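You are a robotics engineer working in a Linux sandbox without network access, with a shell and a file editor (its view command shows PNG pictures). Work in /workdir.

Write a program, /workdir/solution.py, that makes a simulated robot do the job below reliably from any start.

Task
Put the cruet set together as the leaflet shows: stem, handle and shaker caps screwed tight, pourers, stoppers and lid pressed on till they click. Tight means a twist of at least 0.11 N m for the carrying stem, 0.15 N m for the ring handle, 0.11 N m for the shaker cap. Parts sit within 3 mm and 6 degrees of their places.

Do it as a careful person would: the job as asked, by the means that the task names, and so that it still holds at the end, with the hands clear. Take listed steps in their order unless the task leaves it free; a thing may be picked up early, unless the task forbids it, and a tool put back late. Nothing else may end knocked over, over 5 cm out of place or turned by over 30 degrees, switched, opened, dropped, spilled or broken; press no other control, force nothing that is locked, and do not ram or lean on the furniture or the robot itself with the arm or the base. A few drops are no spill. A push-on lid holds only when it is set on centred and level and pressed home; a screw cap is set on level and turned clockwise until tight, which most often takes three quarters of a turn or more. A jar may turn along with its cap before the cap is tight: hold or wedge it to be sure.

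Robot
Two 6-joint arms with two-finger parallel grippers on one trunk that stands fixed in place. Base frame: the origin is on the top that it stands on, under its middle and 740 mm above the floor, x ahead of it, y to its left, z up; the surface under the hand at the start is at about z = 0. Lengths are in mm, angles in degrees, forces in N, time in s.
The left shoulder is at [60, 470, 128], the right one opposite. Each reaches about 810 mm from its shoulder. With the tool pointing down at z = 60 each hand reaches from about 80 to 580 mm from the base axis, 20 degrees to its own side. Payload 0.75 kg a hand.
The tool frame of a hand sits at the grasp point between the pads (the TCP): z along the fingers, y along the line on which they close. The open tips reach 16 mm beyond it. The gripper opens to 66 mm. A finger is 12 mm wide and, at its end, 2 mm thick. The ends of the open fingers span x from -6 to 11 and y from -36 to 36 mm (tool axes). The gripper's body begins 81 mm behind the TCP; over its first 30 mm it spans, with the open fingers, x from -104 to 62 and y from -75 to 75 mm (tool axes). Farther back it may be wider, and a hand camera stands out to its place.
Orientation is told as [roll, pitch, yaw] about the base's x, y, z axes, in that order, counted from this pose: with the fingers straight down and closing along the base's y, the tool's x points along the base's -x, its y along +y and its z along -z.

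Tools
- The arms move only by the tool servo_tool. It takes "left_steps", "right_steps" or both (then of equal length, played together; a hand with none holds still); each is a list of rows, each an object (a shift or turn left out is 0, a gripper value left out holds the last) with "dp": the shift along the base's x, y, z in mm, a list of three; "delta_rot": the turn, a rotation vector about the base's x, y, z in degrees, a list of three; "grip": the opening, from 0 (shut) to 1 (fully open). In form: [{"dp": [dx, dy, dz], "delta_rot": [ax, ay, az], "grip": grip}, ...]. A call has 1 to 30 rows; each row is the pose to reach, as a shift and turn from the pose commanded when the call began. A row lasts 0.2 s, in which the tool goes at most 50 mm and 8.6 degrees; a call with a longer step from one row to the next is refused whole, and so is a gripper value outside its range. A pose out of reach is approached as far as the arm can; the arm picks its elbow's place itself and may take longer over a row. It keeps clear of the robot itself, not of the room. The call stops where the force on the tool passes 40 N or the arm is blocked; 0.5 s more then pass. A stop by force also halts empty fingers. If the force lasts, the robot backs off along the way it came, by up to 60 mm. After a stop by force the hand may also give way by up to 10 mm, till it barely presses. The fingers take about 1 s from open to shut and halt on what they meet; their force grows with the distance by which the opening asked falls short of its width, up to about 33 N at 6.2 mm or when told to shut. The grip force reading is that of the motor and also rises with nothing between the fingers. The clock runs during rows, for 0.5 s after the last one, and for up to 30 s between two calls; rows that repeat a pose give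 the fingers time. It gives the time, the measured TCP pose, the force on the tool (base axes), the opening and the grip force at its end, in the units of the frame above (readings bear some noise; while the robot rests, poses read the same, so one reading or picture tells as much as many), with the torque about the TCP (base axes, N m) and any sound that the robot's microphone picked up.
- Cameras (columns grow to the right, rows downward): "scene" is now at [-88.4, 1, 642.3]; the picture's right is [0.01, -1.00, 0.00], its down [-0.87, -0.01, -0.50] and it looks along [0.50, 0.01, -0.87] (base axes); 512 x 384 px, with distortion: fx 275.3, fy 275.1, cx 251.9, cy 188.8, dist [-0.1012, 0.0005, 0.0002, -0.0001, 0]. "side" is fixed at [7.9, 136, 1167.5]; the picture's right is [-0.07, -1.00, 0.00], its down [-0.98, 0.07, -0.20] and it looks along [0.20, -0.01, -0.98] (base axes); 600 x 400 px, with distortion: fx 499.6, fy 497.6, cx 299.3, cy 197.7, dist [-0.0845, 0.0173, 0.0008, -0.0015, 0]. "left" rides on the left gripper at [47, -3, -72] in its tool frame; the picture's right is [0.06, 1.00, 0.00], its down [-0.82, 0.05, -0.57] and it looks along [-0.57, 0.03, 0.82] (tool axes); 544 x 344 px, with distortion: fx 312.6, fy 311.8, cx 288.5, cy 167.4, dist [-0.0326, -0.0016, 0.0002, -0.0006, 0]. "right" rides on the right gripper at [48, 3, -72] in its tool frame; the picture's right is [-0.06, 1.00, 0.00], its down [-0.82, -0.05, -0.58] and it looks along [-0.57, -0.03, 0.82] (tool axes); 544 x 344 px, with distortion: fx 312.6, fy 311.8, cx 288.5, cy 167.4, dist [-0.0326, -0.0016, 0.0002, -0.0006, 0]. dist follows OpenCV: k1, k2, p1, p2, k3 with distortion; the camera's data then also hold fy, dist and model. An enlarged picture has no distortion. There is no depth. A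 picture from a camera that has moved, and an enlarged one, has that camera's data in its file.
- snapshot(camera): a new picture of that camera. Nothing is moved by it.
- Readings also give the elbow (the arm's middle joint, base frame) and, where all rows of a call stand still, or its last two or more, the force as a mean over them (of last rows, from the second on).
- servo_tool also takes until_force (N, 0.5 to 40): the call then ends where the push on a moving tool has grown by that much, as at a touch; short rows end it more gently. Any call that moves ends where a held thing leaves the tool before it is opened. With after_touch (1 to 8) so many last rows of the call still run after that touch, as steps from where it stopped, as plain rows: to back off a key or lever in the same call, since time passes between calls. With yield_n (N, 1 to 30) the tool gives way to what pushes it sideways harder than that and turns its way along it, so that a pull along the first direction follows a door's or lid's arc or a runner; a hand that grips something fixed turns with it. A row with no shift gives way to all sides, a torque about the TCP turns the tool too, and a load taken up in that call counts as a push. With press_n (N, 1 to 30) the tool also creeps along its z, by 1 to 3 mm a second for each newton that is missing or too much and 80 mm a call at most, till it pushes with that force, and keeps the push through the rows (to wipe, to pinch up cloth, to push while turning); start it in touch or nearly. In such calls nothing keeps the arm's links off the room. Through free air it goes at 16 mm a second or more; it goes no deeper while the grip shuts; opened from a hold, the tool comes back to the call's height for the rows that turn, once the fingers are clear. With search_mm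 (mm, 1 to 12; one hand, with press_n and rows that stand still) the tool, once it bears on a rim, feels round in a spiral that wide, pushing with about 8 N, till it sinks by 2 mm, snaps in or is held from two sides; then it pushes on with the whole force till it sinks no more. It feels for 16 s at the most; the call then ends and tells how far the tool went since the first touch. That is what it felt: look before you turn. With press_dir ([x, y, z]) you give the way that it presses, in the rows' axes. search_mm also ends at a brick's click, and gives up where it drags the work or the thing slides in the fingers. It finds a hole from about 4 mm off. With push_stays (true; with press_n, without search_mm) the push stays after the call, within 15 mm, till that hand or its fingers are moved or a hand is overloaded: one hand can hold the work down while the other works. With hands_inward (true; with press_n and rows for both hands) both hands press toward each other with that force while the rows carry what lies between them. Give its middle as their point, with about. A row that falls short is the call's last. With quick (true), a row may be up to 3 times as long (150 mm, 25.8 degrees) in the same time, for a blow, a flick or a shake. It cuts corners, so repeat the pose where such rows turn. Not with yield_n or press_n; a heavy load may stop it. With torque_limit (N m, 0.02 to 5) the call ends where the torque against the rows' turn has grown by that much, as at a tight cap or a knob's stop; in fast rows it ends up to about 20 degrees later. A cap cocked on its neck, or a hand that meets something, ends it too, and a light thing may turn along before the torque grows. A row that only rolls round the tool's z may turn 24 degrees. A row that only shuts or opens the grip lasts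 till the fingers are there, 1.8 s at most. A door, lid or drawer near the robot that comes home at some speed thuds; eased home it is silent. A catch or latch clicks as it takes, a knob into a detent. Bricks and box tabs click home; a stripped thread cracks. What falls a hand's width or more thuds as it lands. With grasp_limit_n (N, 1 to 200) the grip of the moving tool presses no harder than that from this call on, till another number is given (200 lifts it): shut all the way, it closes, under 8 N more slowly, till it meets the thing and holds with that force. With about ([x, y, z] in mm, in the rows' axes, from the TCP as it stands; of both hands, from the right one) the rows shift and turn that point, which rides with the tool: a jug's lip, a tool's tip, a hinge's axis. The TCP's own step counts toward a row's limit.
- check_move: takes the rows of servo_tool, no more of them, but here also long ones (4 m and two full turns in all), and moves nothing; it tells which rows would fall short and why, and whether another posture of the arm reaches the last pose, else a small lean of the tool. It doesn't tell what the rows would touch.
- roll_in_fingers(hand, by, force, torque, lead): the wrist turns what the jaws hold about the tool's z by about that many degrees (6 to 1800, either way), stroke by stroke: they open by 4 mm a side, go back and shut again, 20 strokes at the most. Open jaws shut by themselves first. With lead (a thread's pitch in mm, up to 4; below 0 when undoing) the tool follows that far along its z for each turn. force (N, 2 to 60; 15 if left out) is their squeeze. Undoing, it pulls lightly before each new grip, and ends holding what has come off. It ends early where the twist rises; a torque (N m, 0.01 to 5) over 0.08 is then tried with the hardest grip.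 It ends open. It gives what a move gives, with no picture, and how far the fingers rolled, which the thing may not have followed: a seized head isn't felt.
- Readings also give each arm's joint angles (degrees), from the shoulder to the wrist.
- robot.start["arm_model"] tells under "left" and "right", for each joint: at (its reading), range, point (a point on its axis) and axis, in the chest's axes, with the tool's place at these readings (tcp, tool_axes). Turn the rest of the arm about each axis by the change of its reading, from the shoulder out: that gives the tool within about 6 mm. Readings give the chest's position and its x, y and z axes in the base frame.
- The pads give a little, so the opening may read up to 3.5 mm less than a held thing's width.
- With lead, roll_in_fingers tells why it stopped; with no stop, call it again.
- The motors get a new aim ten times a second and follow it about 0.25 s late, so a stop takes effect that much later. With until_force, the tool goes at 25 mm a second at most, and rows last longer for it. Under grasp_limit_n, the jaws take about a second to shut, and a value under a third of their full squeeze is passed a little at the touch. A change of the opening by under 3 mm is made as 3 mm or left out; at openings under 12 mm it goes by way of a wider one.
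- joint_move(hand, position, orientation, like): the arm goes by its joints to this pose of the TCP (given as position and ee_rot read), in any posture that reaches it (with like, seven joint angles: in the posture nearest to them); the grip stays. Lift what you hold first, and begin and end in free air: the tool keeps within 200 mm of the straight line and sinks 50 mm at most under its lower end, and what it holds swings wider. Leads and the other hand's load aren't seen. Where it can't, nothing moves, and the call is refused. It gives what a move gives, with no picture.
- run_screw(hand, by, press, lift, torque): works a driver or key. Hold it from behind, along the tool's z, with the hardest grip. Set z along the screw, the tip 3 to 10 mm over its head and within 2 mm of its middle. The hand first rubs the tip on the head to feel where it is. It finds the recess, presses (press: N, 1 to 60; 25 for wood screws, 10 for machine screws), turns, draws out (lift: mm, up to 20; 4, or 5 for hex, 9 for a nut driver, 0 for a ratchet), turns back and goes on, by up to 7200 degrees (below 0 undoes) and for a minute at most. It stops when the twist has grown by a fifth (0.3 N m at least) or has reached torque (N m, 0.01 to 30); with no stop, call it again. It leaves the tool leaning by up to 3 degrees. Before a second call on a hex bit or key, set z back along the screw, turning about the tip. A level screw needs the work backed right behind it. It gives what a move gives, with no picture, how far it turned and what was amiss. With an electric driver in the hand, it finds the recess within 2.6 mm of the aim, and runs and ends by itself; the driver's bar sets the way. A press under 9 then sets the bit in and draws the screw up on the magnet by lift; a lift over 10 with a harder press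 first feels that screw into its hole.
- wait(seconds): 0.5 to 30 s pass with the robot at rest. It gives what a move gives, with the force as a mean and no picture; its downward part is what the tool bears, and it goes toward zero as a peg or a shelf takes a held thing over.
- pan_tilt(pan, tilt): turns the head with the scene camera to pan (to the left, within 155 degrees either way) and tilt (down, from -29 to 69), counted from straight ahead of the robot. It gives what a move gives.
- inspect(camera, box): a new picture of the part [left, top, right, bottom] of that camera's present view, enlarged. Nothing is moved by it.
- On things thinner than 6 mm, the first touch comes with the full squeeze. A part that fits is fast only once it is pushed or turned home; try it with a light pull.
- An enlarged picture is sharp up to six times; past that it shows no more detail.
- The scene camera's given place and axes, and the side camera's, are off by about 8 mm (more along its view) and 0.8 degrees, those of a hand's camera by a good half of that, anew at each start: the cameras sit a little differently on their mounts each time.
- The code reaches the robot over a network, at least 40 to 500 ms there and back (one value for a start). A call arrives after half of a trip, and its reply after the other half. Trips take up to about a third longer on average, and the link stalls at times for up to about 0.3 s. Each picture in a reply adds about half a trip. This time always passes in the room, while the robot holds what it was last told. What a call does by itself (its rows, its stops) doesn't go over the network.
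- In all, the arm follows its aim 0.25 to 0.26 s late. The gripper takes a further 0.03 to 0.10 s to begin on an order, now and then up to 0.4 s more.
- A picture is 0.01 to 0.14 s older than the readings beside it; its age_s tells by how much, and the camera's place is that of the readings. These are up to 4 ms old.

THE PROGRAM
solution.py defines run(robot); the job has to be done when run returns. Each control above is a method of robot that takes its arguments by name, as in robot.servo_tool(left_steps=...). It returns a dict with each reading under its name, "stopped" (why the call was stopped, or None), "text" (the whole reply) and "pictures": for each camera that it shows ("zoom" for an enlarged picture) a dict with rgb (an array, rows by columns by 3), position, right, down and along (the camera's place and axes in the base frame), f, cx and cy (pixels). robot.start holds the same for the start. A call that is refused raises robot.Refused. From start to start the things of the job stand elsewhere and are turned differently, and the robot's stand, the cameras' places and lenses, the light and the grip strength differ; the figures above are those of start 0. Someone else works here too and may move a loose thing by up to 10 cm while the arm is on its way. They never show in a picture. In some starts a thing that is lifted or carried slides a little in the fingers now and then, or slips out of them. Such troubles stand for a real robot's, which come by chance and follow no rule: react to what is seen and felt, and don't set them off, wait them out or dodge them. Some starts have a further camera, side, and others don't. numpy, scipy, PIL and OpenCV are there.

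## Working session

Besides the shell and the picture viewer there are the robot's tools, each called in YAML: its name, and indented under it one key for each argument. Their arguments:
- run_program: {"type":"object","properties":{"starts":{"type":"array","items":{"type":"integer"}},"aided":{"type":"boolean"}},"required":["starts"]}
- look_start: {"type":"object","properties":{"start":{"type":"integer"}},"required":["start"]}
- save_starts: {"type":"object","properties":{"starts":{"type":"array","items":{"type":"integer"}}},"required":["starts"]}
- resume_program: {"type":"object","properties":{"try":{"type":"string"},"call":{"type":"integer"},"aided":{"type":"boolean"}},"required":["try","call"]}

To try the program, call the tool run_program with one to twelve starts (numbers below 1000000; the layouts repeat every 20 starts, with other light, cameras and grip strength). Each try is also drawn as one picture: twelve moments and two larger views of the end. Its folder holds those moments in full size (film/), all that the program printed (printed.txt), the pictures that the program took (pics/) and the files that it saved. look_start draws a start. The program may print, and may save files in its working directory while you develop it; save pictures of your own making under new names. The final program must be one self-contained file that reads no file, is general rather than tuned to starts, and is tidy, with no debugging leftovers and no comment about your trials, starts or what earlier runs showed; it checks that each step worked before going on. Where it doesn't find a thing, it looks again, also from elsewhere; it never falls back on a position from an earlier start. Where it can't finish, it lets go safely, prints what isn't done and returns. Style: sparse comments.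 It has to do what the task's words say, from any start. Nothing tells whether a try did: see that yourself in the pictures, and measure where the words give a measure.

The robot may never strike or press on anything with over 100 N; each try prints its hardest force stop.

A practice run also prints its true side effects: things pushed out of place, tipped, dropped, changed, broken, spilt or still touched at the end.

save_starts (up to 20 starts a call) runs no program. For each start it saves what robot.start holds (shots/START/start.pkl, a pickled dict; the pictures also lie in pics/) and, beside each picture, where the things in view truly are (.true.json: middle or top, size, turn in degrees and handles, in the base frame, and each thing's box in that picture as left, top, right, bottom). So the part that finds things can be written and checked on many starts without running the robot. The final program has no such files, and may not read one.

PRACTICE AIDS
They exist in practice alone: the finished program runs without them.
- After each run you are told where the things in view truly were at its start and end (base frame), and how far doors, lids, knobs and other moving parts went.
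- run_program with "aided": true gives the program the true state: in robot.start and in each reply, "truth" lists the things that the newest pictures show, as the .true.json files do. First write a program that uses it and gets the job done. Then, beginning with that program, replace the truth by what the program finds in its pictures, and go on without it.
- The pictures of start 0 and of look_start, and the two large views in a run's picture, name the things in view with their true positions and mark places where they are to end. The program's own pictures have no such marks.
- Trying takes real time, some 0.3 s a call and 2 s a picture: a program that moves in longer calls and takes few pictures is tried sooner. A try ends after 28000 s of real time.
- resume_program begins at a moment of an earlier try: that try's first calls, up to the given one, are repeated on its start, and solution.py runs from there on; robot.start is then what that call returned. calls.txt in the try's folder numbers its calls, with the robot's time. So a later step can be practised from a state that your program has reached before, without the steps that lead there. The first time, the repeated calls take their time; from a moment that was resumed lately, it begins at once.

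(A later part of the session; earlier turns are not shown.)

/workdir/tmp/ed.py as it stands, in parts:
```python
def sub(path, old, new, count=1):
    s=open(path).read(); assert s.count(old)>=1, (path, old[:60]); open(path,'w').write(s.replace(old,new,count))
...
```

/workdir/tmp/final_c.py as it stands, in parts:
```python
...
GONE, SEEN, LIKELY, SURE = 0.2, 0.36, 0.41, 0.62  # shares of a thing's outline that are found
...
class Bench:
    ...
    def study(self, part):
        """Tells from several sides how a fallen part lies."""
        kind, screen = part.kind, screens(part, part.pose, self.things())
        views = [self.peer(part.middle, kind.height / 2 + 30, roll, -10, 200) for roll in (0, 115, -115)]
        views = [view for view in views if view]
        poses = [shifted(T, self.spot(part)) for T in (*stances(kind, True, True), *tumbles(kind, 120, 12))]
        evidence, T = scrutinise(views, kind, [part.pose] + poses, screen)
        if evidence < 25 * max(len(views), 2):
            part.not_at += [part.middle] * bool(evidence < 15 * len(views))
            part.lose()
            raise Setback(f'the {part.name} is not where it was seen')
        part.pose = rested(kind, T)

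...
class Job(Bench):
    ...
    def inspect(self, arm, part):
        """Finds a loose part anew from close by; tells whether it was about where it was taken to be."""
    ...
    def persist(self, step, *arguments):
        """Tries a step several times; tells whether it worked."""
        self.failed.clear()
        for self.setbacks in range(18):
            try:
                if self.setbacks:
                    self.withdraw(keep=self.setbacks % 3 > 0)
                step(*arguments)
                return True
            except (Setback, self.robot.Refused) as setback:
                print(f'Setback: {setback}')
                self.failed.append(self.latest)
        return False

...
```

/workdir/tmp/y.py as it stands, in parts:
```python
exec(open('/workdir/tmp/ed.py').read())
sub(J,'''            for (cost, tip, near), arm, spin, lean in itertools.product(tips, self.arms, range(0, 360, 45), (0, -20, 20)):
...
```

run_program:
  starts: [424,425,426,427,428,429,430,431,433,435,438,441]
  aided: false

```text
start 424: the program ran to its end; ended at 1809 s after 972 calls; force stops 0; side effects: none; picture: runs/042_start424/film.png
truly, at the start (base frame, mm): cruet block middle [329.0, -15.0, 23.0], turned -87.0 degrees; oil cruet middle [417.0, 246.0, 57.0], turned 73.0 degrees; vinegar cruet middle [416.0, -290.0, 50.0], turned -90.0 degrees; salt shaker middle [255.0, 305.0, 35.0], turned -90.0 degrees; pepper shaker middle [256.0, -304.0, 35.0], turned -90.0 degrees; toothpick pot middle [255.0, 183.0, 39.0], turned -90.0 degrees; carrying stem middle [430.0, 185.0, 69.0], turned -90.0 degrees; ring handle middle [431.0, -190.0, 34.0], turned -90.0 degrees; oil pourer middle [304.0, 290.0, 17.0], turned -129.0 degrees; oil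 stopper middle [335.0, 245.0, 15.0], turned -90.0 degrees; vinegar pourer middle [336.0, -304.0, 24.0], turned -90.0 degrees; vinegar stopper middle [336.0, -244.0, 15.0], turned -90.0 degrees; shaker cap middle [255.0, 245.0, 11.0], turned -90.0 degrees; shaker cap middle [256.0, -244.0, 11.0], turned -90.0 degrees; toothpick lid middle [256.0, -182.0, 14.0], turned -90.0 degrees; parts tray middle [340.0, 245.0, 9.0], turned -90.0 degrees
truly, at the end (base frame, mm): cruet block middle [329.0, -17.0, 23.0], turned -89.0 degrees; oil cruet middle [364.0, 47.0, 66.0], turned 49.0 degrees; vinegar cruet middle [367.0, -79.0, 59.0], turned 154.0 degrees; salt shaker middle [295.0, 48.0, 44.0], turned 89.0 degrees; pepper shaker middle [298.0, -84.0, 44.0], turned 89.0 degrees; toothpick pot middle [297.0, -18.0, 48.0], turned 107.0 degrees; carrying stem middle [365.0, -16.0, 100.0], turned -163.0 degrees; ring handle middle [365.0, -16.0, 185.0], turned -92.0 degrees; oil pourer middle [364.0, 47.0, 125.0], turned -82.0 degrees; oil stopper middle [364.0, 47.0, 140.0], turned -154.0 degrees; vinegar pourer middle [367.0, -79.0, 112.0], turned 31.0 degrees; vinegar stopper middle [367.0, -79.0, 127.0], turned -150.0 degrees; shaker cap middle [295.0, 48.0, 72.0], turned -135.0 degrees; shaker cap middle [298.0, -84.0, 72.0], turned -92.0 degrees; toothpick lid middle [297.0, -18.0, 85.0], turned 46.0 degrees; parts tray middle [338.0, -247.0, 9.0], turned -91.0 degrees
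The cruet set is put together.

start 425: the program ran to its end; ended at 1912 s after 1182 calls; force stops 0; side effects: none; picture: runs/042_start425/film.png
truly, at the start (base frame, mm): cruet block middle [273.0, -30.0, 23.0], turned 9.0 degrees; oil cruet middle [355.0, 245.0, 57.0], turned -90.0 degrees; vinegar cruet middle [349.0, -342.0, 50.0], turned -91.0 degrees; salt shaker middle [195.0, 260.0, 35.0], turned -90.0 degrees; pepper shaker middle [189.0, -356.0, 35.0], turned -91.0 degrees; toothpick pot middle [195.0, 138.0, 39.0], turned -90.0 degrees; carrying stem middle [370.0, 140.0, 69.0], turned -90.0 degrees; ring handle middle [365.0, -243.0, 34.0], turned -91.0 degrees; oil pourer middle [275.0, 260.0, 24.0], turned -90.0 degrees; oil stopper middle [281.0, 186.0, 12.0], turned 100.0 degrees; vinegar pourer middle [269.0, -357.0, 24.0], turned -91.0 degrees; vinegar stopper middle [292.0, -305.0, 12.0], turned -110.0 degrees; shaker cap middle [195.0, 200.0, 11.0], turned -90.0 degrees; shaker cap middle [190.0, -296.0, 11.0], turned -91.0 degrees; toothpick lid middle [190.0, -234.0, 14.0], turned -91.0 degrees; leaflet middle [532.0, 262.0, 133.0], turned -91.0 degrees
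truly, at the end (base frame, mm): cruet block middle [272.0, -26.0, 23.0], turned 9.0 degrees; oil cruet middle [204.0, -1.0, 66.0], turned 80.0 degrees; vinegar cruet middle [328.0, 20.0, 59.0], turned 180.0 degrees; salt shaker middle [212.0, -69.0, 44.0], turned 97.0 degrees; pepper shaker middle [342.0, -48.0, 44.0], turned -173.0 degrees; toothpick pot middle [278.0, -58.0, 48.0], turned -81.0 degrees; carrying stem middle [266.0, 10.0, 100.0], turned -179.0 degrees; ring handle middle [266.0, 10.0, 185.0], turned -167.0 degrees; oil pourer middle [204.0, -1.0, 125.0], turned 99.0 degrees; oil stopper middle [204.0, -1.0, 140.0], turned 163.0 degrees; vinegar pourer middle [328.0, 20.0, 112.0], turned -129.0 degrees; vinegar stopper middle [328.0, 20.0, 127.0], turned -66.0 degrees; shaker cap middle [212.0, -69.0, 72.0], turned 82.0 degrees; shaker cap middle [342.0, -48.0, 72.0], turned 35.0 degrees; toothpick lid middle [277.0, -58.0, 86.0], turned -127.0 degrees; parts tray middle [272.0, -297.0, 9.0], turned -91.0 degrees
Setback: the oil stopper does not go into its place
The cruet set is put together.

start 426: the program ran to its end; ended at 1590 s after 982 calls; force stops 0; side effects: none; picture: runs/042_start426/film.png
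truly, at the start (base frame, mm): cruet block middle [273.0, -42.0, 23.0], turned -91.0 degrees; oil cruet middle [356.0, 219.0, 57.0], turned -166.0 degrees; vinegar cruet middle [354.0, -342.0, 50.0], turned -95.0 degrees; salt shaker middle [195.0, 249.0, 35.0], turned -86.0 degrees; pepper shaker middle [193.0, -344.0, 35.0], turned -95.0 degrees; toothpick pot middle [204.0, 127.0, 39.0], turned -86.0 degrees; carrying stem middle [378.0, 142.0, 69.0], turned -86.0 degrees; ring handle middle [377.0, -243.0, 34.0], turned -95.0 degrees; oil pourer middle [275.0, 255.0, 24.0], turned -86.0 degrees; oil stopper middle [279.0, 195.0, 15.0], turned -86.0 degrees; vinegar pourer middle [273.0, -350.0, 24.0], turned -95.0 degrees; vinegar stopper middle [249.0, -295.0, 12.0], turned -167.0 degrees; shaker cap middle [200.0, 189.0, 11.0], turned -86.0 degrees; shaker cap middle [198.0, -284.0, 11.0], turned -95.0 degrees; toothpick lid middle [203.0, -222.0, 14.0], turned -95.0 degrees; parts tray middle [284.0, 195.0, 9.0], turned -86.0 degrees
truly, at the end (base frame, mm): cruet block middle [273.0, -43.0, 23.0], turned -92.0 degrees; oil cruet middle [311.0, 19.0, 66.0], turned -178.0 degrees; vinegar cruet middle [307.0, -107.0, 59.0], turned 169.0 degrees; salt shaker middle [242.0, 24.0, 44.0], turned 86.0 degrees; pepper shaker middle [238.0, -108.0, 44.0], turned -4.0 degrees; toothpick pot middle [241.0, -43.0, 48.0], turned 91.0 degrees; carrying stem middle [309.0, -45.0, 100.0], turned -145.0 degrees; ring handle middle [309.0, -45.0, 185.0], turned -93.0 degrees; oil pourer middle [311.0, 19.0, 125.0], turned -178.0 degrees; oil stopper middle [311.0, 19.0, 140.0], turned -117.0 degrees; vinegar pourer middle [307.0, -107.0, 112.0], turned -69.0 degrees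; vinegar stopper middle [307.0, -107.0, 127.0], turned -91.0 degrees; shaker cap middle [242.0, 24.0, 72.0], turned -134.0 degrees; shaker cap middle [238.0, -108.0, 72.0], turned -101.0 degrees; toothpick lid middle [241.0, -43.0, 85.0], turned 37.0 degrees; parts tray middle [282.0, -291.0, 9.0], turned -95.0 degrees
Setback: the fingers do not get down to the ring
The cruet set is put together.

start 427: the program ran to its end; ended at 1433 s after 887 calls; force stops 0; side effects: none; picture: runs/042_start427/film.png
truly, at the start (base frame, mm): cruet block middle [278.0, -53.0, 23.0], turned -72.0 degrees; oil cruet middle [356.0, 247.0, 57.0], turned -100.0 degrees; vinegar cruet middle [365.0, -357.0, 50.0], turned -89.0 degrees; salt shaker middle [200.0, 289.0, 35.0], turned -100.0 degrees; pepper shaker middle [205.0, -374.0, 35.0], turned -89.0 degrees; toothpick pot middle [180.0, 169.0, 39.0], turned -100.0 degrees; carrying stem middle [353.0, 141.0, 69.0], turned -100.0 degrees; ring handle middle [379.0, -257.0, 34.0], turned -89.0 degrees; oil pourer middle [299.0, 192.0, 17.0], turned 173.0 degrees; oil stopper middle [241.0, 193.0, 12.0], turned -25.0 degrees; vinegar pourer middle [307.0, -342.0, 17.0], turned 80.0 degrees; vinegar stopper middle [250.0, -300.0, 12.0], turned -58.0 degrees; shaker cap middle [190.0, 230.0, 11.0], turned -100.0 degrees; shaker cap middle [204.0, -314.0, 11.0], turned -89.0 degrees; toothpick lid middle [204.0, -252.0, 14.0], turned -89.0 degrees; parts tray middle [289.0, -313.0, 9.0], turned -89.0 degrees
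truly, at the end (base frame, mm): cruet block middle [278.0, -56.0, 23.0], turned -73.0 degrees; oil cruet middle [294.0, 16.0, 66.0], turned -88.0 degrees; vinegar cruet middle [331.0, -105.0, 59.0], turned 179.0 degrees; salt shaker middle [227.0, -2.0, 44.0], turned -165.0 degrees; pepper shaker middle [265.0, -128.0, 44.0], turned 104.0 degrees; toothpick pot middle [246.0, -66.0, 48.0], turned 66.0 degrees; carrying stem middle [312.0, -45.0, 100.0], turned -177.0 degrees; ring handle middle [312.0, -45.0, 185.0], turned -89.0 degrees; oil pourer middle [294.0, 16.0, 125.0], turned 60.0 degrees; oil stopper middle [294.0, 16.0, 140.0], turned 76.0 degrees; vinegar pourer middle [331.0, -105.0, 112.0], turned -43.0 degrees; vinegar stopper middle [331.0, -105.0, 127.0], turned -119.0 degrees; shaker cap middle [227.0, -2.0, 72.0], turned -11.0 degrees; shaker cap middle [265.0, -128.0, 72.0], turned -30.0 degrees; toothpick lid middle [246.0, -66.0, 85.0], turned 63.0 degrees; parts tray middle [289.0, -314.0, 9.0], turned -89.0 degrees
The cruet set is put together.

start 428: the program crashed; ended at 756 s after 463 calls; force stops 0; side effects: none; picture: runs/042_start428/film.png
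truly, at the start (base frame, mm): cruet block middle [235.0, -77.0, 23.0], turned 174.0 degrees; oil cruet middle [355.0, 245.0, 57.0], turned -90.0 degrees; vinegar cruet middle [362.0, -346.0, 50.0], turned -92.0 degrees; salt shaker middle [195.0, 260.0, 35.0], turned -90.0 degrees; pepper shaker middle [202.0, -357.0, 35.0], turned -92.0 degrees; toothpick pot middle [195.0, 138.0, 39.0], turned -90.0 degrees; carrying stem middle [370.0, 140.0, 69.0], turned -90.0 degrees; ring handle middle [380.0, -247.0, 34.0], turned -92.0 degrees; oil pourer middle [275.0, 260.0, 24.0], turned -90.0 degrees; oil stopper middle [279.0, 172.0, 12.0], turned 175.0 degrees; vinegar pourer middle [260.0, -316.0, 17.0], turned 12.0 degrees; vinegar stopper middle [308.0, -292.0, 12.0], turned -6.0 degrees; shaker cap middle [195.0, 200.0, 11.0], turned -90.0 degrees; shaker cap middle [204.0, -297.0, 11.0], turned -92.0 degrees; toothpick lid middle [205.0, -235.0, 14.0], turned -92.0 degrees; parts tray middle [280.0, 200.0, 9.0], turned -90.0 degrees
truly, at the end (base frame, mm): cruet block middle [234.0, -77.0, 23.0], turned 174.0 degrees; oil cruet middle [292.0, -120.0, 66.0], turned -93.0 degrees; vinegar cruet middle [168.0, -106.0, 59.0], turned -29.0 degrees; salt shaker middle [171.0, 240.0, 35.0], turned -90.0 degrees; pepper shaker middle [202.0, -357.0, 35.0], turned -92.0 degrees; toothpick pot middle [194.0, 139.0, 39.0], turned -90.0 degrees; carrying stem middle [231.0, -113.0, 100.0], turned -164.0 degrees; ring handle middle [380.0, -247.0, 34.0], turned -92.0 degrees; oil pourer middle [292.0, -120.0, 125.0], turned -5.0 degrees; oil stopper middle [292.0, -120.0, 140.0], turned 51.0 degrees; vinegar pourer middle [168.0, -106.0, 112.0], turned -142.0 degrees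; vinegar stopper middle [168.0, -106.0, 127.0], turned 175.0 degrees; shaker cap middle [193.0, 201.0, 11.0], turned -90.0 degrees; shaker cap middle [204.0, -297.0, 11.0], turned -92.0 degrees; toothpick lid middle [205.0, -235.0, 14.0], turned -92.0 degrees; parts tray middle [278.0, 201.0, 9.0], turned -90.0 degrees
Traceback (most recent call last):
  File "solution.py", line 2073, in run
    job.assemble()
    ~~~~~~~~~~~~^^
  File "solution.py", line 2066, in assemble
    if part is None or not self.persist(self.mount, part):
                           ~~~~~~~~~~~~^^^^^^^^^^^^^^^^^^
  File "solution.py", line 2053, in persist
    step(*arguments)
    ~~~~^^^^^^^^^^^^
  File "solution.py", line 2023, in mount
    self.insert(next((arm for arm in self.arms if arm.load), None) or self.fetch(part))
                                                                      ~~~~~~~~~~^^^^^^
  File "solution.py", line 1793, in fetch
    near, take = self.inspect(arm, part), part.pose @ inv(planned) @ take
                 ~~~~~~~~~~~~^^^^^^^^^^^
  File "solution.py", line 1705, in inspect
    part.not_at += [part.middle] * (fit.share < GONE or self.setbacks > 1)
                   ~~~~~~~~~~~~~~^~~~~~~~~~~~~~~~~~~~~~~~~~~~~~~~~~~~~~~~~
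TypeError: can't multiply sequence by non-int of type 'numpy.bool'

start 429: the program ran to its end; ended at 1360 s after 893 calls; force stops 0; side effects: none; picture: runs/042_start429/film.png
truly, at the start (base frame, mm): cruet block middle [243.0, -19.0, 23.0], turned 3.0 degrees; oil cruet middle [362.0, 289.0, 57.0], turned -94.0 degrees; vinegar cruet middle [368.0, -295.0, 50.0], turned -90.0 degrees; salt shaker middle [203.0, 315.0, 35.0], turned -94.0 degrees; pepper shaker middle [208.0, -310.0, 35.0], turned -90.0 degrees; toothpick pot middle [195.0, 193.0, 39.0], turned -94.0 degrees; carrying stem middle [370.0, 184.0, 69.0], turned -94.0 degrees; ring handle middle [383.0, -195.0, 34.0], turned -90.0 degrees; oil pourer middle [283.0, 310.0, 24.0], turned -94.0 degrees; oil stopper middle [326.0, 234.0, 12.0], turned -94.0 degrees; vinegar pourer middle [262.0, -319.0, 17.0], turned -64.0 degrees; vinegar stopper middle [288.0, -250.0, 15.0], turned -90.0 degrees; shaker cap middle [199.0, 255.0, 11.0], turned -94.0 degrees; shaker cap middle [208.0, -250.0, 11.0], turned -90.0 degrees; toothpick lid middle [208.0, -188.0, 14.0], turned -90.0 degrees; parts tray middle [293.0, -250.0, 9.0], turned -90.0 degrees
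truly, at the end (base frame, mm): cruet block middle [243.0, -18.0, 23.0], turned 3.0 degrees; oil cruet middle [179.0, 15.0, 66.0], turned 72.0 degrees; vinegar cruet middle [304.0, 22.0, 59.0], turned 154.0 degrees; salt shaker middle [179.0, -54.0, 44.0], turned 90.0 degrees; pepper shaker middle [310.0, -48.0, 44.0], turned -180.0 degrees; toothpick pot middle [245.0, -50.0, 48.0], turned -149.0 degrees; carrying stem middle [241.0, 18.0, 100.0], turned -61.0 degrees; ring handle middle [241.0, 18.0, 185.0], turned 6.0 degrees; oil pourer middle [179.0, 15.0, 125.0], turned -91.0 degrees; oil stopper middle [179.0, 15.0, 140.0], turned 120.0 degrees; vinegar pourer middle [304.0, 22.0, 112.0], turned 6.0 degrees; vinegar stopper middle [304.0, 22.0, 127.0], turned -28.0 degrees; shaker cap middle [179.0, -54.0, 72.0], turned 72.0 degrees; shaker cap middle [310.0, -48.0, 72.0], turned 91.0 degrees; toothpick lid middle [245.0, -50.0, 86.0], turned -132.0 degrees; parts tray middle [283.0, 250.0, 9.0], turned -94.0 degrees
The cruet set is put together.

start 430: the program ran to its end; ended at 1462 s after 961 calls; force stops 0; side effects: none; picture: runs/042_start430/film.png
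truly, at the start (base frame, mm): cruet block middle [169.0, -15.0, 23.0], turned -95.0 degrees; oil cruet middle [257.0, 296.0, 57.0], turned -90.0 degrees; vinegar cruet middle [255.0, -295.0, 50.0], turned -90.0 degrees; salt shaker middle [97.0, 310.0, 35.0], turned -90.0 degrees; pepper shaker middle [95.0, -310.0, 35.0], turned -90.0 degrees; toothpick pot middle [98.0, 188.0, 39.0], turned -90.0 degrees; carrying stem middle [273.0, 191.0, 69.0], turned -90.0 degrees; ring handle middle [270.0, -195.0, 34.0], turned -90.0 degrees; oil pourer middle [177.0, 310.0, 24.0], turned -90.0 degrees; oil stopper middle [208.0, 242.0, 12.0], turned -38.0 degrees; vinegar pourer middle [152.0, -299.0, 17.0], turned -149.0 degrees; vinegar stopper middle [195.0, -265.0, 12.0], turned 83.0 degrees; shaker cap middle [97.0, 250.0, 11.0], turned -90.0 degrees; shaker cap middle [95.0, -250.0, 11.0], turned -90.0 degrees; toothpick lid middle [95.0, -188.0, 14.0], turned -90.0 degrees; leaflet middle [452.0, 257.0, 133.0], turned -92.0 degrees
truly, at the end (base frame, mm): cruet block middle [173.0, -20.0, 23.0], turned -99.0 degrees; oil cruet middle [218.0, 37.0, 66.0], turned -121.0 degrees; vinegar cruet middle [199.0, -88.0, 59.0], turned 157.0 degrees; salt shaker middle [150.0, 50.0, 44.0], turned 169.0 degrees; pepper shaker middle [130.0, -81.0, 44.0], turned -101.0 degrees; toothpick pot middle [140.0, -16.0, 48.0], turned 129.0 degrees; carrying stem middle [208.0, -26.0, 100.0], turned 172.0 degrees; ring handle middle [208.0, -26.0, 185.0], turned 65.0 degrees; oil pourer middle [218.0, 37.0, 125.0], turned -98.0 degrees; oil stopper middle [218.0, 37.0, 140.0], turned 140.0 degrees; vinegar pourer middle [199.0, -88.0, 112.0], turned -31.0 degrees; vinegar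 stopper middle [199.0, -88.0, 127.0], turned -145.0 degrees; shaker cap middle [150.0, 50.0, 72.0], turned -71.0 degrees; shaker cap middle [130.0, -81.0, 72.0], turned -131.0 degrees; toothpick lid middle [140.0, -16.0, 86.0], turned 36.0 degrees; parts tray middle [181.0, 252.0, 9.0], turned -89.0 degrees
The cruet set is put together.

start 431: the program ran to its end; ended at 1936 s after 991 calls; force stops 0; side effects: none; picture: runs/042_start431/film.png
truly, at the start (base frame, mm): cruet block middle [241.0, -49.0, 23.0], turned -114.0 degrees; oil cruet middle [342.0, 220.0, 57.0], turned 9.0 degrees; vinegar cruet middle [355.0, -345.0, 50.0], turned -90.0 degrees; salt shaker middle [195.0, 260.0, 35.0], turned -90.0 degrees; pepper shaker middle [195.0, -360.0, 35.0], turned -90.0 degrees; toothpick pot middle [195.0, 138.0, 39.0], turned -90.0 degrees; carrying stem middle [370.0, 140.0, 69.0], turned -90.0 degrees; ring handle middle [370.0, -245.0, 34.0], turned -90.0 degrees; oil pourer middle [275.0, 260.0, 24.0], turned -90.0 degrees; oil stopper middle [249.0, 182.0, 12.0], turned 13.0 degrees; vinegar pourer middle [251.0, -348.0, 17.0], turned -104.0 degrees; vinegar stopper middle [301.0, -278.0, 12.0], turned -127.0 degrees; shaker cap middle [195.0, 200.0, 11.0], turned -90.0 degrees; shaker cap middle [195.0, -300.0, 11.0], turned -90.0 degrees; toothpick lid middle [195.0, -238.0, 14.0], turned -90.0 degrees; parts tray middle [280.0, 200.0, 9.0], turned -90.0 degrees
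truly, at the end (base frame, mm): cruet block middle [242.0, -49.0, 23.0], turned -114.0 degrees; oil cruet middle [300.0, -5.0, 66.0], turned -34.0 degrees; vinegar cruet middle [250.0, -120.0, 59.0], turned 144.0 degrees; salt shaker middle [238.0, 25.0, 44.0], turned 154.0 degrees; pepper shaker middle [185.0, -96.0, 44.0], turned 64.0 degrees; toothpick pot middle [212.0, -36.0, 48.0], turned 109.0 degrees; carrying stem middle [275.0, -64.0, 100.0], turned -160.0 degrees; ring handle middle [275.0, -64.0, 185.0], turned -116.0 degrees; oil pourer middle [300.0, -5.0, 125.0], turned 172.0 degrees; oil stopper middle [300.0, -5.0, 140.0], turned 60.0 degrees; vinegar pourer middle [250.0, -120.0, 112.0], turned -170.0 degrees; vinegar stopper middle [250.0, -120.0, 127.0], turned 164.0 degrees; shaker cap middle [238.0, 25.0, 72.0], turned -159.0 degrees; shaker cap middle [185.0, -96.0, 72.0], turned -115.0 degrees; toothpick lid middle [212.0, -36.0, 86.0], turned 127.0 degrees; parts tray middle [280.0, -300.0, 9.0], turned -90.0 degrees
Setback: the lid is not where it was seen
The cruet set is put together.

start 433: the program ran to its end; ended at 1837 s after 984 calls; force stops 0; side effects: none; picture: runs/042_start433/film.png
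truly, at the start (base frame, mm): cruet block middle [325.0, 0.0, 23.0], turned -29.0 degrees; oil cruet middle [405.0, 295.0, 57.0], turned -90.0 degrees; vinegar cruet middle [405.0, -295.0, 50.0], turned -90.0 degrees; salt shaker middle [245.0, 310.0, 35.0], turned -90.0 degrees; pepper shaker middle [245.0, -310.0, 35.0], turned -90.0 degrees; toothpick pot middle [245.0, 188.0, 39.0], turned -90.0 degrees; carrying stem middle [420.0, 190.0, 69.0], turned -90.0 degrees; ring handle middle [420.0, -195.0, 34.0], turned -90.0 degrees; oil pourer middle [298.0, 314.0, 17.0], turned -122.0 degrees; oil stopper middle [385.0, 239.0, 12.0], turned -94.0 degrees; vinegar pourer middle [325.0, -310.0, 24.0], turned -90.0 degrees; vinegar stopper middle [364.0, -219.0, 12.0], turned 3.0 degrees; shaker cap middle [245.0, 250.0, 11.0], turned -90.0 degrees; shaker cap middle [245.0, -250.0, 11.0], turned -90.0 degrees; toothpick lid middle [245.0, -188.0, 14.0], turned -90.0 degrees; parts tray middle [330.0, -250.0, 9.0], turned -90.0 degrees
truly, at the end (base frame, mm): cruet block middle [326.0, 3.0, 23.0], turned -28.0 degrees; oil cruet middle [288.0, 65.0, 66.0], turned 40.0 degrees; vinegar cruet middle [399.0, 5.0, 59.0], turned 108.0 degrees; salt shaker middle [252.0, 5.0, 44.0], turned -121.0 degrees; pepper shaker middle [369.0, -58.0, 44.0], turned -120.0 degrees; toothpick pot middle [310.0, -26.0, 48.0], turned 109.0 degrees; carrying stem middle [343.0, 34.0, 100.0], turned -164.0 degrees; ring handle middle [343.0, 34.0, 185.0], turned -28.0 degrees; oil pourer middle [288.0, 65.0, 125.0], turned 71.0 degrees; oil stopper middle [288.0, 65.0, 140.0], turned 76.0 degrees; vinegar pourer middle [399.0, 5.0, 112.0], turned -119.0 degrees; vinegar stopper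 middle [399.0, 5.0, 127.0], turned 74.0 degrees; shaker cap middle [252.0, 5.0, 72.0], turned 44.0 degrees; shaker cap middle [369.0, -58.0, 72.0], turned 59.0 degrees; toothpick lid middle [310.0, -26.0, 86.0], turned 1.0 degrees; parts tray middle [329.0, 250.0, 9.0], turned -90.0 degrees
Setback: the oil cruet cannot be brought to its place as it is held
The cruet set is put together.

start 435: the program ran to its end; ended at 1639 s after 963 calls; force stops 0; side effects: none; picture: runs/042_start435/film.png
truly, at the start (base frame, mm): cruet block middle [325.0, 56.0, 23.0], turned 161.0 degrees; oil cruet middle [403.0, 305.0, 57.0], turned 42.0 degrees; vinegar cruet middle [397.0, -249.0, 50.0], turned -96.0 degrees; salt shaker middle [245.0, 360.0, 35.0], turned -90.0 degrees; pepper shaker middle [236.0, -246.0, 35.0], turned -96.0 degrees; toothpick pot middle [245.0, 238.0, 39.0], turned -90.0 degrees; carrying stem middle [420.0, 240.0, 69.0], turned -90.0 degrees; ring handle middle [423.0, -151.0, 34.0], turned -96.0 degrees; oil pourer middle [298.0, 379.0, 17.0], turned 116.0 degrees; oil stopper middle [326.0, 271.0, 12.0], turned -21.0 degrees; vinegar pourer middle [315.0, -255.0, 24.0], turned -96.0 degrees; vinegar stopper middle [320.0, -215.0, 12.0], turned 18.0 degrees; shaker cap middle [245.0, 300.0, 11.0], turned -90.0 degrees; shaker cap middle [243.0, -186.0, 11.0], turned -96.0 degrees; toothpick lid middle [249.0, -125.0, 14.0], turned -96.0 degrees; parts tray middle [330.0, 300.0, 9.0], turned -90.0 degrees
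truly, at the end (base frame, mm): cruet block middle [324.0, 55.0, 23.0], turned 161.0 degrees; oil cruet middle [373.0, 1.0, 66.0], turned 12.0 degrees; vinegar cruet middle [253.0, 43.0, 59.0], turned 49.0 degrees; salt shaker middle [397.0, 65.0, 44.0], turned 68.0 degrees; pepper shaker middle [272.0, 108.0, 44.0], turned -21.0 degrees; toothpick pot middle [334.0, 87.0, 48.0], turned -34.0 degrees; carrying stem middle [312.0, 21.0, 100.0], turned -154.0 degrees; ring handle middle [312.0, 21.0, 185.0], turned 160.0 degrees; oil pourer middle [373.0, 1.0, 125.0], turned -127.0 degrees; oil stopper middle [373.0, 1.0, 140.0], turned 86.0 degrees; vinegar pourer middle [253.0, 43.0, 112.0], turned -55.0 degrees; vinegar stopper middle [253.0, 43.0, 127.0], turned -161.0 degrees; shaker cap middle [397.0, 65.0, 72.0], turned -127.0 degrees; shaker cap middle [272.0, 108.0, 72.0], turned 11.0 degrees; toothpick lid middle [334.0, 87.0, 86.0], turned 140.0 degrees; parts tray middle [330.0, 301.0, 9.0], turned -90.0 degrees
The cruet set is put together.

start 438: the program ran to its end; ended at 2085 s after 1304 calls; force stops 0; side effects: none; picture: runs/042_start438/film.png
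truly, at the start (base frame, mm): cruet block middle [296.0, -20.0, 23.0], turned -10.0 degrees; oil cruet middle [406.0, 245.0, 57.0], turned -89.0 degrees; vinegar cruet middle [402.0, -316.0, 50.0], turned -86.0 degrees; salt shaker middle [246.0, 257.0, 35.0], turned -89.0 degrees; pepper shaker middle [243.0, -344.0, 35.0], turned -86.0 degrees; toothpick pot middle [248.0, 135.0, 39.0], turned -89.0 degrees; carrying stem middle [423.0, 140.0, 69.0], turned -89.0 degrees; ring handle middle [409.0, -216.0, 34.0], turned -86.0 degrees; oil pourer middle [349.0, 236.0, 17.0], turned -90.0 degrees; oil stopper middle [356.0, 172.0, 12.0], turned -147.0 degrees; vinegar pourer middle [304.0, -320.0, 17.0], turned 100.0 degrees; vinegar stopper middle [344.0, -298.0, 12.0], turned -143.0 degrees; shaker cap middle [247.0, 197.0, 11.0], turned -89.0 degrees; shaker cap middle [239.0, -284.0, 11.0], turned -86.0 degrees; toothpick lid middle [234.0, -222.0, 14.0], turned -86.0 degrees; parts tray middle [332.0, 198.0, 9.0], turned -89.0 degrees
truly, at the end (base frame, mm): cruet block middle [295.0, -14.0, 23.0], turned -9.0 degrees; oil cruet middle [238.0, 31.0, 66.0], turned 60.0 degrees; vinegar cruet middle [363.0, 13.0, 59.0], turned 128.0 degrees; salt shaker middle [225.0, -36.0, 44.0], turned 169.0 degrees; pepper shaker middle [355.0, -57.0, 44.0], turned 169.0 degrees; toothpick pot middle [290.0, -47.0, 48.0], turned -7.0 degrees; carrying stem middle [300.0, 22.0, 100.0], turned -165.0 degrees; ring handle middle [300.0, 22.0, 185.0], turned -13.0 degrees; oil pourer middle [238.0, 31.0, 125.0], turned 155.0 degrees; oil stopper middle [238.0, 31.0, 140.0], turned 170.0 degrees; vinegar pourer middle [363.0, 13.0, 112.0], turned -77.0 degrees; vinegar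 stopper middle [363.0, 13.0, 127.0], turned -89.0 degrees; shaker cap middle [225.0, -36.0, 72.0], turned 70.0 degrees; shaker cap middle [355.0, -57.0, 72.0], turned 38.0 degrees; toothpick lid middle [290.0, -47.0, 85.0], turned -137.0 degrees; parts tray middle [321.0, -281.0, 9.0], turned -86.0 degrees
Setback: the salt shaker has slipped out of the fingers
The cruet set is put together.

start 441: the program ran to its end; ended at 1527 s after 938 calls; force stops 0; side effects: none; picture: runs/042_start441/film.png
truly, at the start (base frame, mm): cruet block middle [278.0, -37.0, 23.0], turned -88.0 degrees; oil cruet middle [355.0, 245.0, 57.0], turned -90.0 degrees; vinegar cruet middle [373.0, -315.0, 50.0], turned -88.0 degrees; salt shaker middle [195.0, 260.0, 35.0], turned -90.0 degrees; pepper shaker middle [214.0, -336.0, 35.0], turned -88.0 degrees; toothpick pot middle [195.0, 138.0, 39.0], turned -90.0 degrees; carrying stem middle [370.0, 140.0, 69.0], turned -90.0 degrees; ring handle middle [384.0, -214.0, 34.0], turned -88.0 degrees; oil pourer middle [275.0, 260.0, 24.0], turned -90.0 degrees; oil stopper middle [311.0, 172.0, 12.0], turned -174.0 degrees; vinegar pourer middle [262.0, -280.0, 17.0], turned -13.0 degrees; vinegar stopper middle [314.0, -293.0, 12.0], turned -124.0 degrees; shaker cap middle [195.0, 200.0, 11.0], turned -90.0 degrees; shaker cap middle [211.0, -276.0, 11.0], turned -88.0 degrees; toothpick lid middle [209.0, -214.0, 14.0], turned -88.0 degrees; parts tray middle [280.0, 200.0, 9.0], turned -90.0 degrees
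truly, at the end (base frame, mm): cruet block middle [279.0, -40.0, 23.0], turned -90.0 degrees; oil cruet middle [315.0, 24.0, 66.0], turned -84.0 degrees; vinegar cruet middle [316.0, -103.0, 59.0], turned 159.0 degrees; salt shaker middle [246.0, 26.0, 44.0], turned 87.0 degrees; pepper shaker middle [246.0, -106.0, 44.0], turned -3.0 degrees; toothpick pot middle [246.0, -40.0, 48.0], turned 78.0 degrees; carrying stem middle [315.0, -40.0, 100.0], turned -159.0 degrees; ring handle middle [315.0, -40.0, 185.0], turned -92.0 degrees; oil pourer middle [315.0, 24.0, 125.0], turned 106.0 degrees; oil stopper middle [315.0, 24.0, 140.0], turned 43.0 degrees; vinegar pourer middle [316.0, -103.0, 112.0], turned -176.0 degrees; vinegar stopper middle [316.0, -103.0, 127.0], turned -164.0 degrees; shaker cap middle [246.0, 26.0, 72.0], turned -135.0 degrees; shaker cap middle [246.0, -106.0, 72.0], turned -89.0 degrees; toothpick lid middle [246.0, -40.0, 85.0], turned 51.0 degrees; parts tray middle [295.0, -274.0, 9.0], turned -88.0 degrees
Setback: the ring has slipped out of the fingers
The cruet set is put together.
```

```bash
cd /workdir; python3 - <<'E'
import ast
src=open('solution.py').read(); L=src.split('\n')
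for n in ast.walk(ast.parse(src)):
    if isinstance(n,ast.BinOp) and isinstance(n.op,ast.Mult):
        for a,b in ((n.left,n.right),(n.right,n.left)):
            if isinstance(a,(ast.List,ast.Tuple,ast.ListComp)) or (isinstance(a,ast.Constant) and isinstance(a.value,str)):
                if not isinstance(b,ast.Constant): print(n.lineno,'SEQ  ',ast.unparse(n)[:170])
        if any(isinstance(x,(ast.Compare,ast.BoolOp)) for x in (n.left,n.right)) and not any(isinstance(x,(ast.List,ast.Tuple)) for x in (n.left,n.right)):
            print(n.lineno,'BOOL ',ast.unparse(n)[:150])
E
```

```text
1076 SEQ   [96 if kind is RING else 90] * toppled
1082 SEQ   [flipped(kind, out[0])] * (toppled and kind in (CAP, LID, POT))
1634 BOOL  -bearing(in_hand[1]) * (abs(in_hand[1, 2]) < 0.7)
935 SEQ   [(3, 90, 90), (3, -90, 90)] * (stance(start) == stance(goal) == 1 and kind.height < 45)
1097 BOOL  roll * (abs(roll) > 8)
1471 SEQ   [part.middle] * bool(evidence < 15 * len(views))
1576 SEQ   (found[:3, 3] - apply(thing.pose, point)) * [1, 1, 0]
1662 BOOL  stances(part.kind)[::2] * (stance(start) < 2)
1705 SEQ   [part.middle] * (fit.share < GONE or self.setbacks > 1)
1765 SEQ   [(cost - 5, hoop - 3 * Z, room)] * bool(part.kind is RING and abs(part.pose[2, 1]) > 0.85)
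1272 BOOL  0.12 * (0.17 < abs(fit.pose[2, 2]) < 0.97)
365 BOOL  (merit[rows, k] > 0) * b
623 SEQ   a * (1, s, 1)
623 SEQ   b * (1, s, 1)
760 SEQ   miss * [1, 1, 0.5]
1660 SEQ   spots * [1, 1, 0]
1855 SEQ   np.clip(stop - goal[:3, 3] - nudge, -3, 3) * [1, 1, 0]
1925 BOOL  -degrees * (kind is RING)
1103 BOOL  20 * (t.kind is BLOCK)
1639 BOOL  20 * (on_stem and spin % 180 > 0)
1942 BOOL  90 * (hold is HOOP)
1210 BOOL  2 * (t.kind is TRAY)
```

```bash
cd /workdir; sed -n 141,330p src/see.py
```

```text
class Finder:
    """Searches a view for things by their colours and outlines, among the things known so far."""

    def __init__(self, view):
        self.view, self.known = view, []
        self.tensors, self.masks = {}, {}
        self.open = 1 - view.covered.astype(np.float32)
        pixels = view.smooth[::4, ::4][view.covered[::4, ::4] == 0]
        order = np.argsort(pixels.sum(1))
        white = pixels[order[int(0.9 * len(order)):int(0.97 * len(order))]].mean(0)
        self.hsv = cv2.cvtColor(view.smooth / np.maximum(white, 0.8 * white.max()), cv2.COLOR_RGB2HSV)

    def accept(self, thing):
        """Takes a thing as known, so that its colour and its edges are not claimed again."""
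        self.known.append(thing)
        view, kind = self.view, thing.kind
        width = view.f / np.linalg.norm(thing.middle - view.camera[:3, 3])
        for uv in view.edges(kind.shapes, thing.pose, spacing=2)[1]:
            cv2.circle(self.open, uv.astype(int).tolist(), int(3 * width + 0.5), 0, -1)
        for r, low, high in kind.bulk if kind not in (BLOCK, TRAY, RING) else ():
            uv = view.project(apply(thing.pose, np.r_[circle(r, low, 3)[0], circle(r, high, 3)[0]]))
            cv2.fillConvexPoly(self.open, cv2.convexHull(np.clip(uv, -9000, 9000).astype(np.int32)), 0)

    def mask(self, tint):
        if tint not in self.masks:
            hue, tolerance, *ranges = TINTS[tint]
            inside = [(tolerance - np.abs(wrap(self.hsv[..., 0] - hue))) / 10]
            for k, (low, high) in enumerate(ranges, 1):
                inside += [(self.hsv[..., k] - low) / 0.1, (high - self.hsv[..., k]) / 0.1]
            self.masks[tint] = np.clip(np.min(inside, axis=0) + 0.5, 0, 1).astype(np.float32)
        return self.masks[tint]

    def tensor(self, blur):
        """How strongly each pixel lies on an edge, by direction."""
        blur = 1.5 ** round(np.log(max(blur, 1.0)) / np.log(1.5))
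        if blur not in self.tensors:
            smooth = cv2.GaussianBlur(self.view.smooth, (0, 0), 0.5 * blur)
            gx, gy = (cv2.Sobel(smooth, cv2.CV_32F, *d) / 8 * blur ** 0.5 for d in ((1, 0), (0, 1)))
            tensor = np.dstack([(gx * gx).sum(2), 2 * (gx * gy).sum(2), (gy * gy).sum(2)])
            tensor = cv2.GaussianBlur(tensor * (self.view.covered == 0)[..., None], (0, 0), 0.7 * blur)
            self.tensors[blur] = tensor / (tensor[..., :1] + tensor[..., 2:] + 14)
        return self.tensors[blur] * self.open[..., None]

    def spots(self, thing, low, high, step):
        """The places between two corners where a thing could rest."""
        spots = np.stack(np.meshgrid(*(np.arange(a, b, step) for a, b in zip(low, high))), -1).reshape(-1, 2)
        spots = np.column_stack([spots, ground(spots, self.known)])
        flat = (BLOCK, CUP, TRAY) if thing.held_before else (BLOCK, CUP)
        room = Room(FIXTURES + [p for t in self.known if t.kind not in flat for p in t.prisms()[2 * (t.kind is TRAY):]])
        gaps = np.concatenate([room.gaps(part) for part in np.array_split(spots, 1 + len(spots) // 2000)])
        keep = gaps > min(0.6 * thing.kind.radius, 9)
        for spot in thing.not_at:
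            keep &= np.linalg.norm(spots[:, :2] - spot[:2], axis=1) > 15
        if thing.kind in (BLOCK, TRAY) or thing.tint == 'wood':
            keep &= spots[:, 2] < (1 if thing.kind in (BLOCK, TRAY) else BLOCK_TOP)
        return spots[keep]

    def candidates(self, thing, poses, low, high):
        """The poses, best first, at which a thing's outline and colour roughly suit the picture."""
        view, kind = self.view, thing.kind
        step = float(np.clip(kind.radius / 12, 2.5, 9))
        distance = np.linalg.norm(np.r_[(low + high) / 2, 0] - view.camera[:3, 3])
        size = step * view.f / distance
        tensor, mask = self.tensor(0.5 * size), self.mask(thing.tint) * self.open
        spots = self.spots(thing, low, high, step)
        uv = view.project(spots + apply(poses[0], kind.core)[:, 2].mean() * Z).astype(int)
        spots, uv = spots[view.clear(uv)], uv[view.clear(uv)]
        spots = spots[cv2.blur(mask, (int(20 * size),) * 2)[uv[:, 1], uv[:, 0]] > 0.04]
        cells = np.floor((spots[:, :2] - low) / (0.2 * distance + 6 * step)) @ [1, 1000]
        found = []
        for cell, T in itertools.product(np.unique(cells), poses):
            places = spots[cells == cell]
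            colour = view.sample(view.project(places[:, None] + apply(T, kind.core)), mask).mean(1)
            places, colour = places[colour > 0.3], colour[colour > 0.3]
            P = []
            if len(places):
                P, _, normal = view.edges(kind.shapes, shifted(T, places[np.argmax(colour)]), spacing=1.5 * size)
            if len(P) < 8:
                continue
            every = len(P) // 60 + 1
            P, (nx, ny) = P[::every], normal[::every].T
            t = view.sample(view.project(places[:, None] + apply(T, P)), tensor)
            across = np.maximum((t * np.column_stack([nx * nx, nx * ny, ny * ny])).sum(2), 0)
            score = (across ** 2 / (t[..., 0] + t[..., 2] + 1e-3)).mean(1) + 0.3 * colour
            for _ in range(2):
                k = np.argmax(score)
                found.append((score[k], shifted(T, places[k])))
                score = np.where(np.linalg.norm(places - places[k], axis=1) < 3 * step, -1, score)
        return [T for score, T in sorted(found, key=lambda f: -f[0]) if score > 0]

    def judge(self, thing, T, search=0.0, among=None):
        """Fits a thing from a rough pose; the fit's share then counts the colour too."""
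        view, kind, others = self.view, thing.kind, screens(thing, T, among or self.known)
        fallen = T[2, 2] < 0.97 and kind not in TIPPY
        if kind in (BLOCK, TRAY):
            prior = belief(12, [1, 1, 8])
            for _ in range(2):
                T = view.on_table(refine([view], kind.shapes, T, prior, others, 14).pose)
        else:
            rise, tilt = (4, 6) if fallen else (1, 0.4)
            prior = belief([4, 4, rise], [tilt, tilt, 8], pivot=T[:3, 2] * kind.height / 2)
        fit = refine([view], kind.shapes, T, prior, others, search)
        core = apply(fit.pose, kind.core)
        uv = view.project(core)
        seen = view.clear(uv)
        for shapes, U in others:
            seen &= ~hidden(shapes, apply(inv(U), core), apply(inv(U), view.camera[:3, 3]), 0)
        colour = (view.sample(uv, self.mask(thing.tint)) * seen).sum() / max(seen.sum(), 0.5 * len(seen))
        uv = view.edges(kind.shapes, fit.pose, others)[1]
        unclaimed = view.sample(uv, self.open).mean() if len(uv) else 0.0
        likely = 1.0 if not fallen else (0.8 if thing.held_before else 0.6) - 0.12 * (0.17 < abs(fit.pose[2, 2]) < 0.97)
        fit.share *= min(1.0, colour + 0.35) * min(1.0, unclaimed + 0.35) * likely
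        return fit

    def locate(self, thing, poses, low, high, tries=8):
        """The best fit of a thing between two corners."""
        best, tried = Fit(None, 0.0, 0), []
        for T in self.candidates(thing, poses, np.array(low), np.array(high)):
            if len(tried) < tries and not any(np.abs(pose_gap(T, U) / [8, 8, 8, 25, 25, 25]).max() < 1 for U in tried):
                tried.append(T)
                best = best_of(best, self.judge(thing, T))
        return best
```

```bash
cd /workdir; cat > tmp/x.py <<'E'
exec(open('/workdir/tmp/ed.py').read())
sub(J,"""            part.not_at += [part.middle] * (fit.share < GONE or self.setbacks > 1)
""","""            if fit.share < GONE or self.setbacks > 1:
                part.not_at.append(part.middle)
""")
sub(J,"""            part.not_at += [part.middle] * bool(evidence < 15 * len(views))
""","""            if evidence < 15 * len(views):
                part.not_at.append(part.middle)
""")
sub(J,'''"""Tries a step several times; tells whether it worked."""''','''"""Tries a step several times, whatever goes wrong in it; tells whether it worked."""''')
sub(J,"except (Setback, self.robot.Refused) as setback:","except Exception as setback:")
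E
python3 - < tmp/x.py
python3 build.py src/devhook.py; (K=0 python3 - < tmp/m.py) 2>&1 | tail -10 | cut -c1-45; python3 build.py; python3 lint.py; diff tmp/final_c.py solution.py; cp solution.py tmp/final_d.py; rm -rf tmp/src_e; cp -r src tmp/src_e
python3 - <<'E'
import runpy, numpy as np
g=runpy.run_path('solution.py')
class Arm:
    def open_to(s,w): pass
for share in (np.float64(0.1),np.float64(0.3),0.1):
    job=g['Job'].__new__(g['Job']); job.setbacks=0
    job.examine=lambda *a,**k: g['Fit'](np.eye(4),share,0)
    part=g['Thing']('salt shaker',g['SHAKER'],'white'); part.pose=np.eye(4)
    try: job.inspect(Arm(),part)
    except g['Setback'] as e: print(share,'->',e,len(part.not_at),part.pose)
E
```

```text
2219 lines
0 None t=990 calls=547 pics=227 cpu=12 salt s
2 None t=1008 calls=561 pics=232 cpu=23 oil p
4 None t=975 calls=552 pics=234 cpu=8 SCREW s
6 None t=952 calls=528 pics=226 cpu=8 SCREW s
8 None t=1017 calls=550 pics=226 cpu=10 vineg
10 None t=1023 calls=548 pics=231 cpu=13 vine
12 None t=954 calls=527 pics=226 cpu=8 SCREW 
14 None t=975 calls=535 pics=225 cpu=27 oil p
16 None t=1049 calls=576 pics=235 cpu=31 oil 
18 None t=1020 calls=551 pics=230 cpu=14 vine
2079 lines
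unused arg inside margin
unused arg contour eye
write-only attrs []
1471c1471,1472
<             part.not_at += [part.middle] * bool(evidence < 15 * len(views))
---
>             if evidence < 15 * len(views):
>                 part.not_at.append(part.middle)
1705c1706,1707
<             part.not_at += [part.middle] * (fit.share < GONE or self.setbacks > 1)
---
>             if fit.share < GONE or self.setbacks > 1:
>                 part.not_at.append(part.middle)
2047c2049
<         """Tries a step several times; tells whether it worked."""
---
>         """Tries a step several times, whatever goes wrong in it; tells whether it worked."""
2055c2057
<             except (Setback, self.robot.Refused) as setback:
---
>             except Exception as setback:
0.1 -> the salt shaker is not where it was seen 1 None
0.3 -> the salt shaker is not where it was seen 0 None
0.1 -> the salt shaker is not where it was seen 1 None
```

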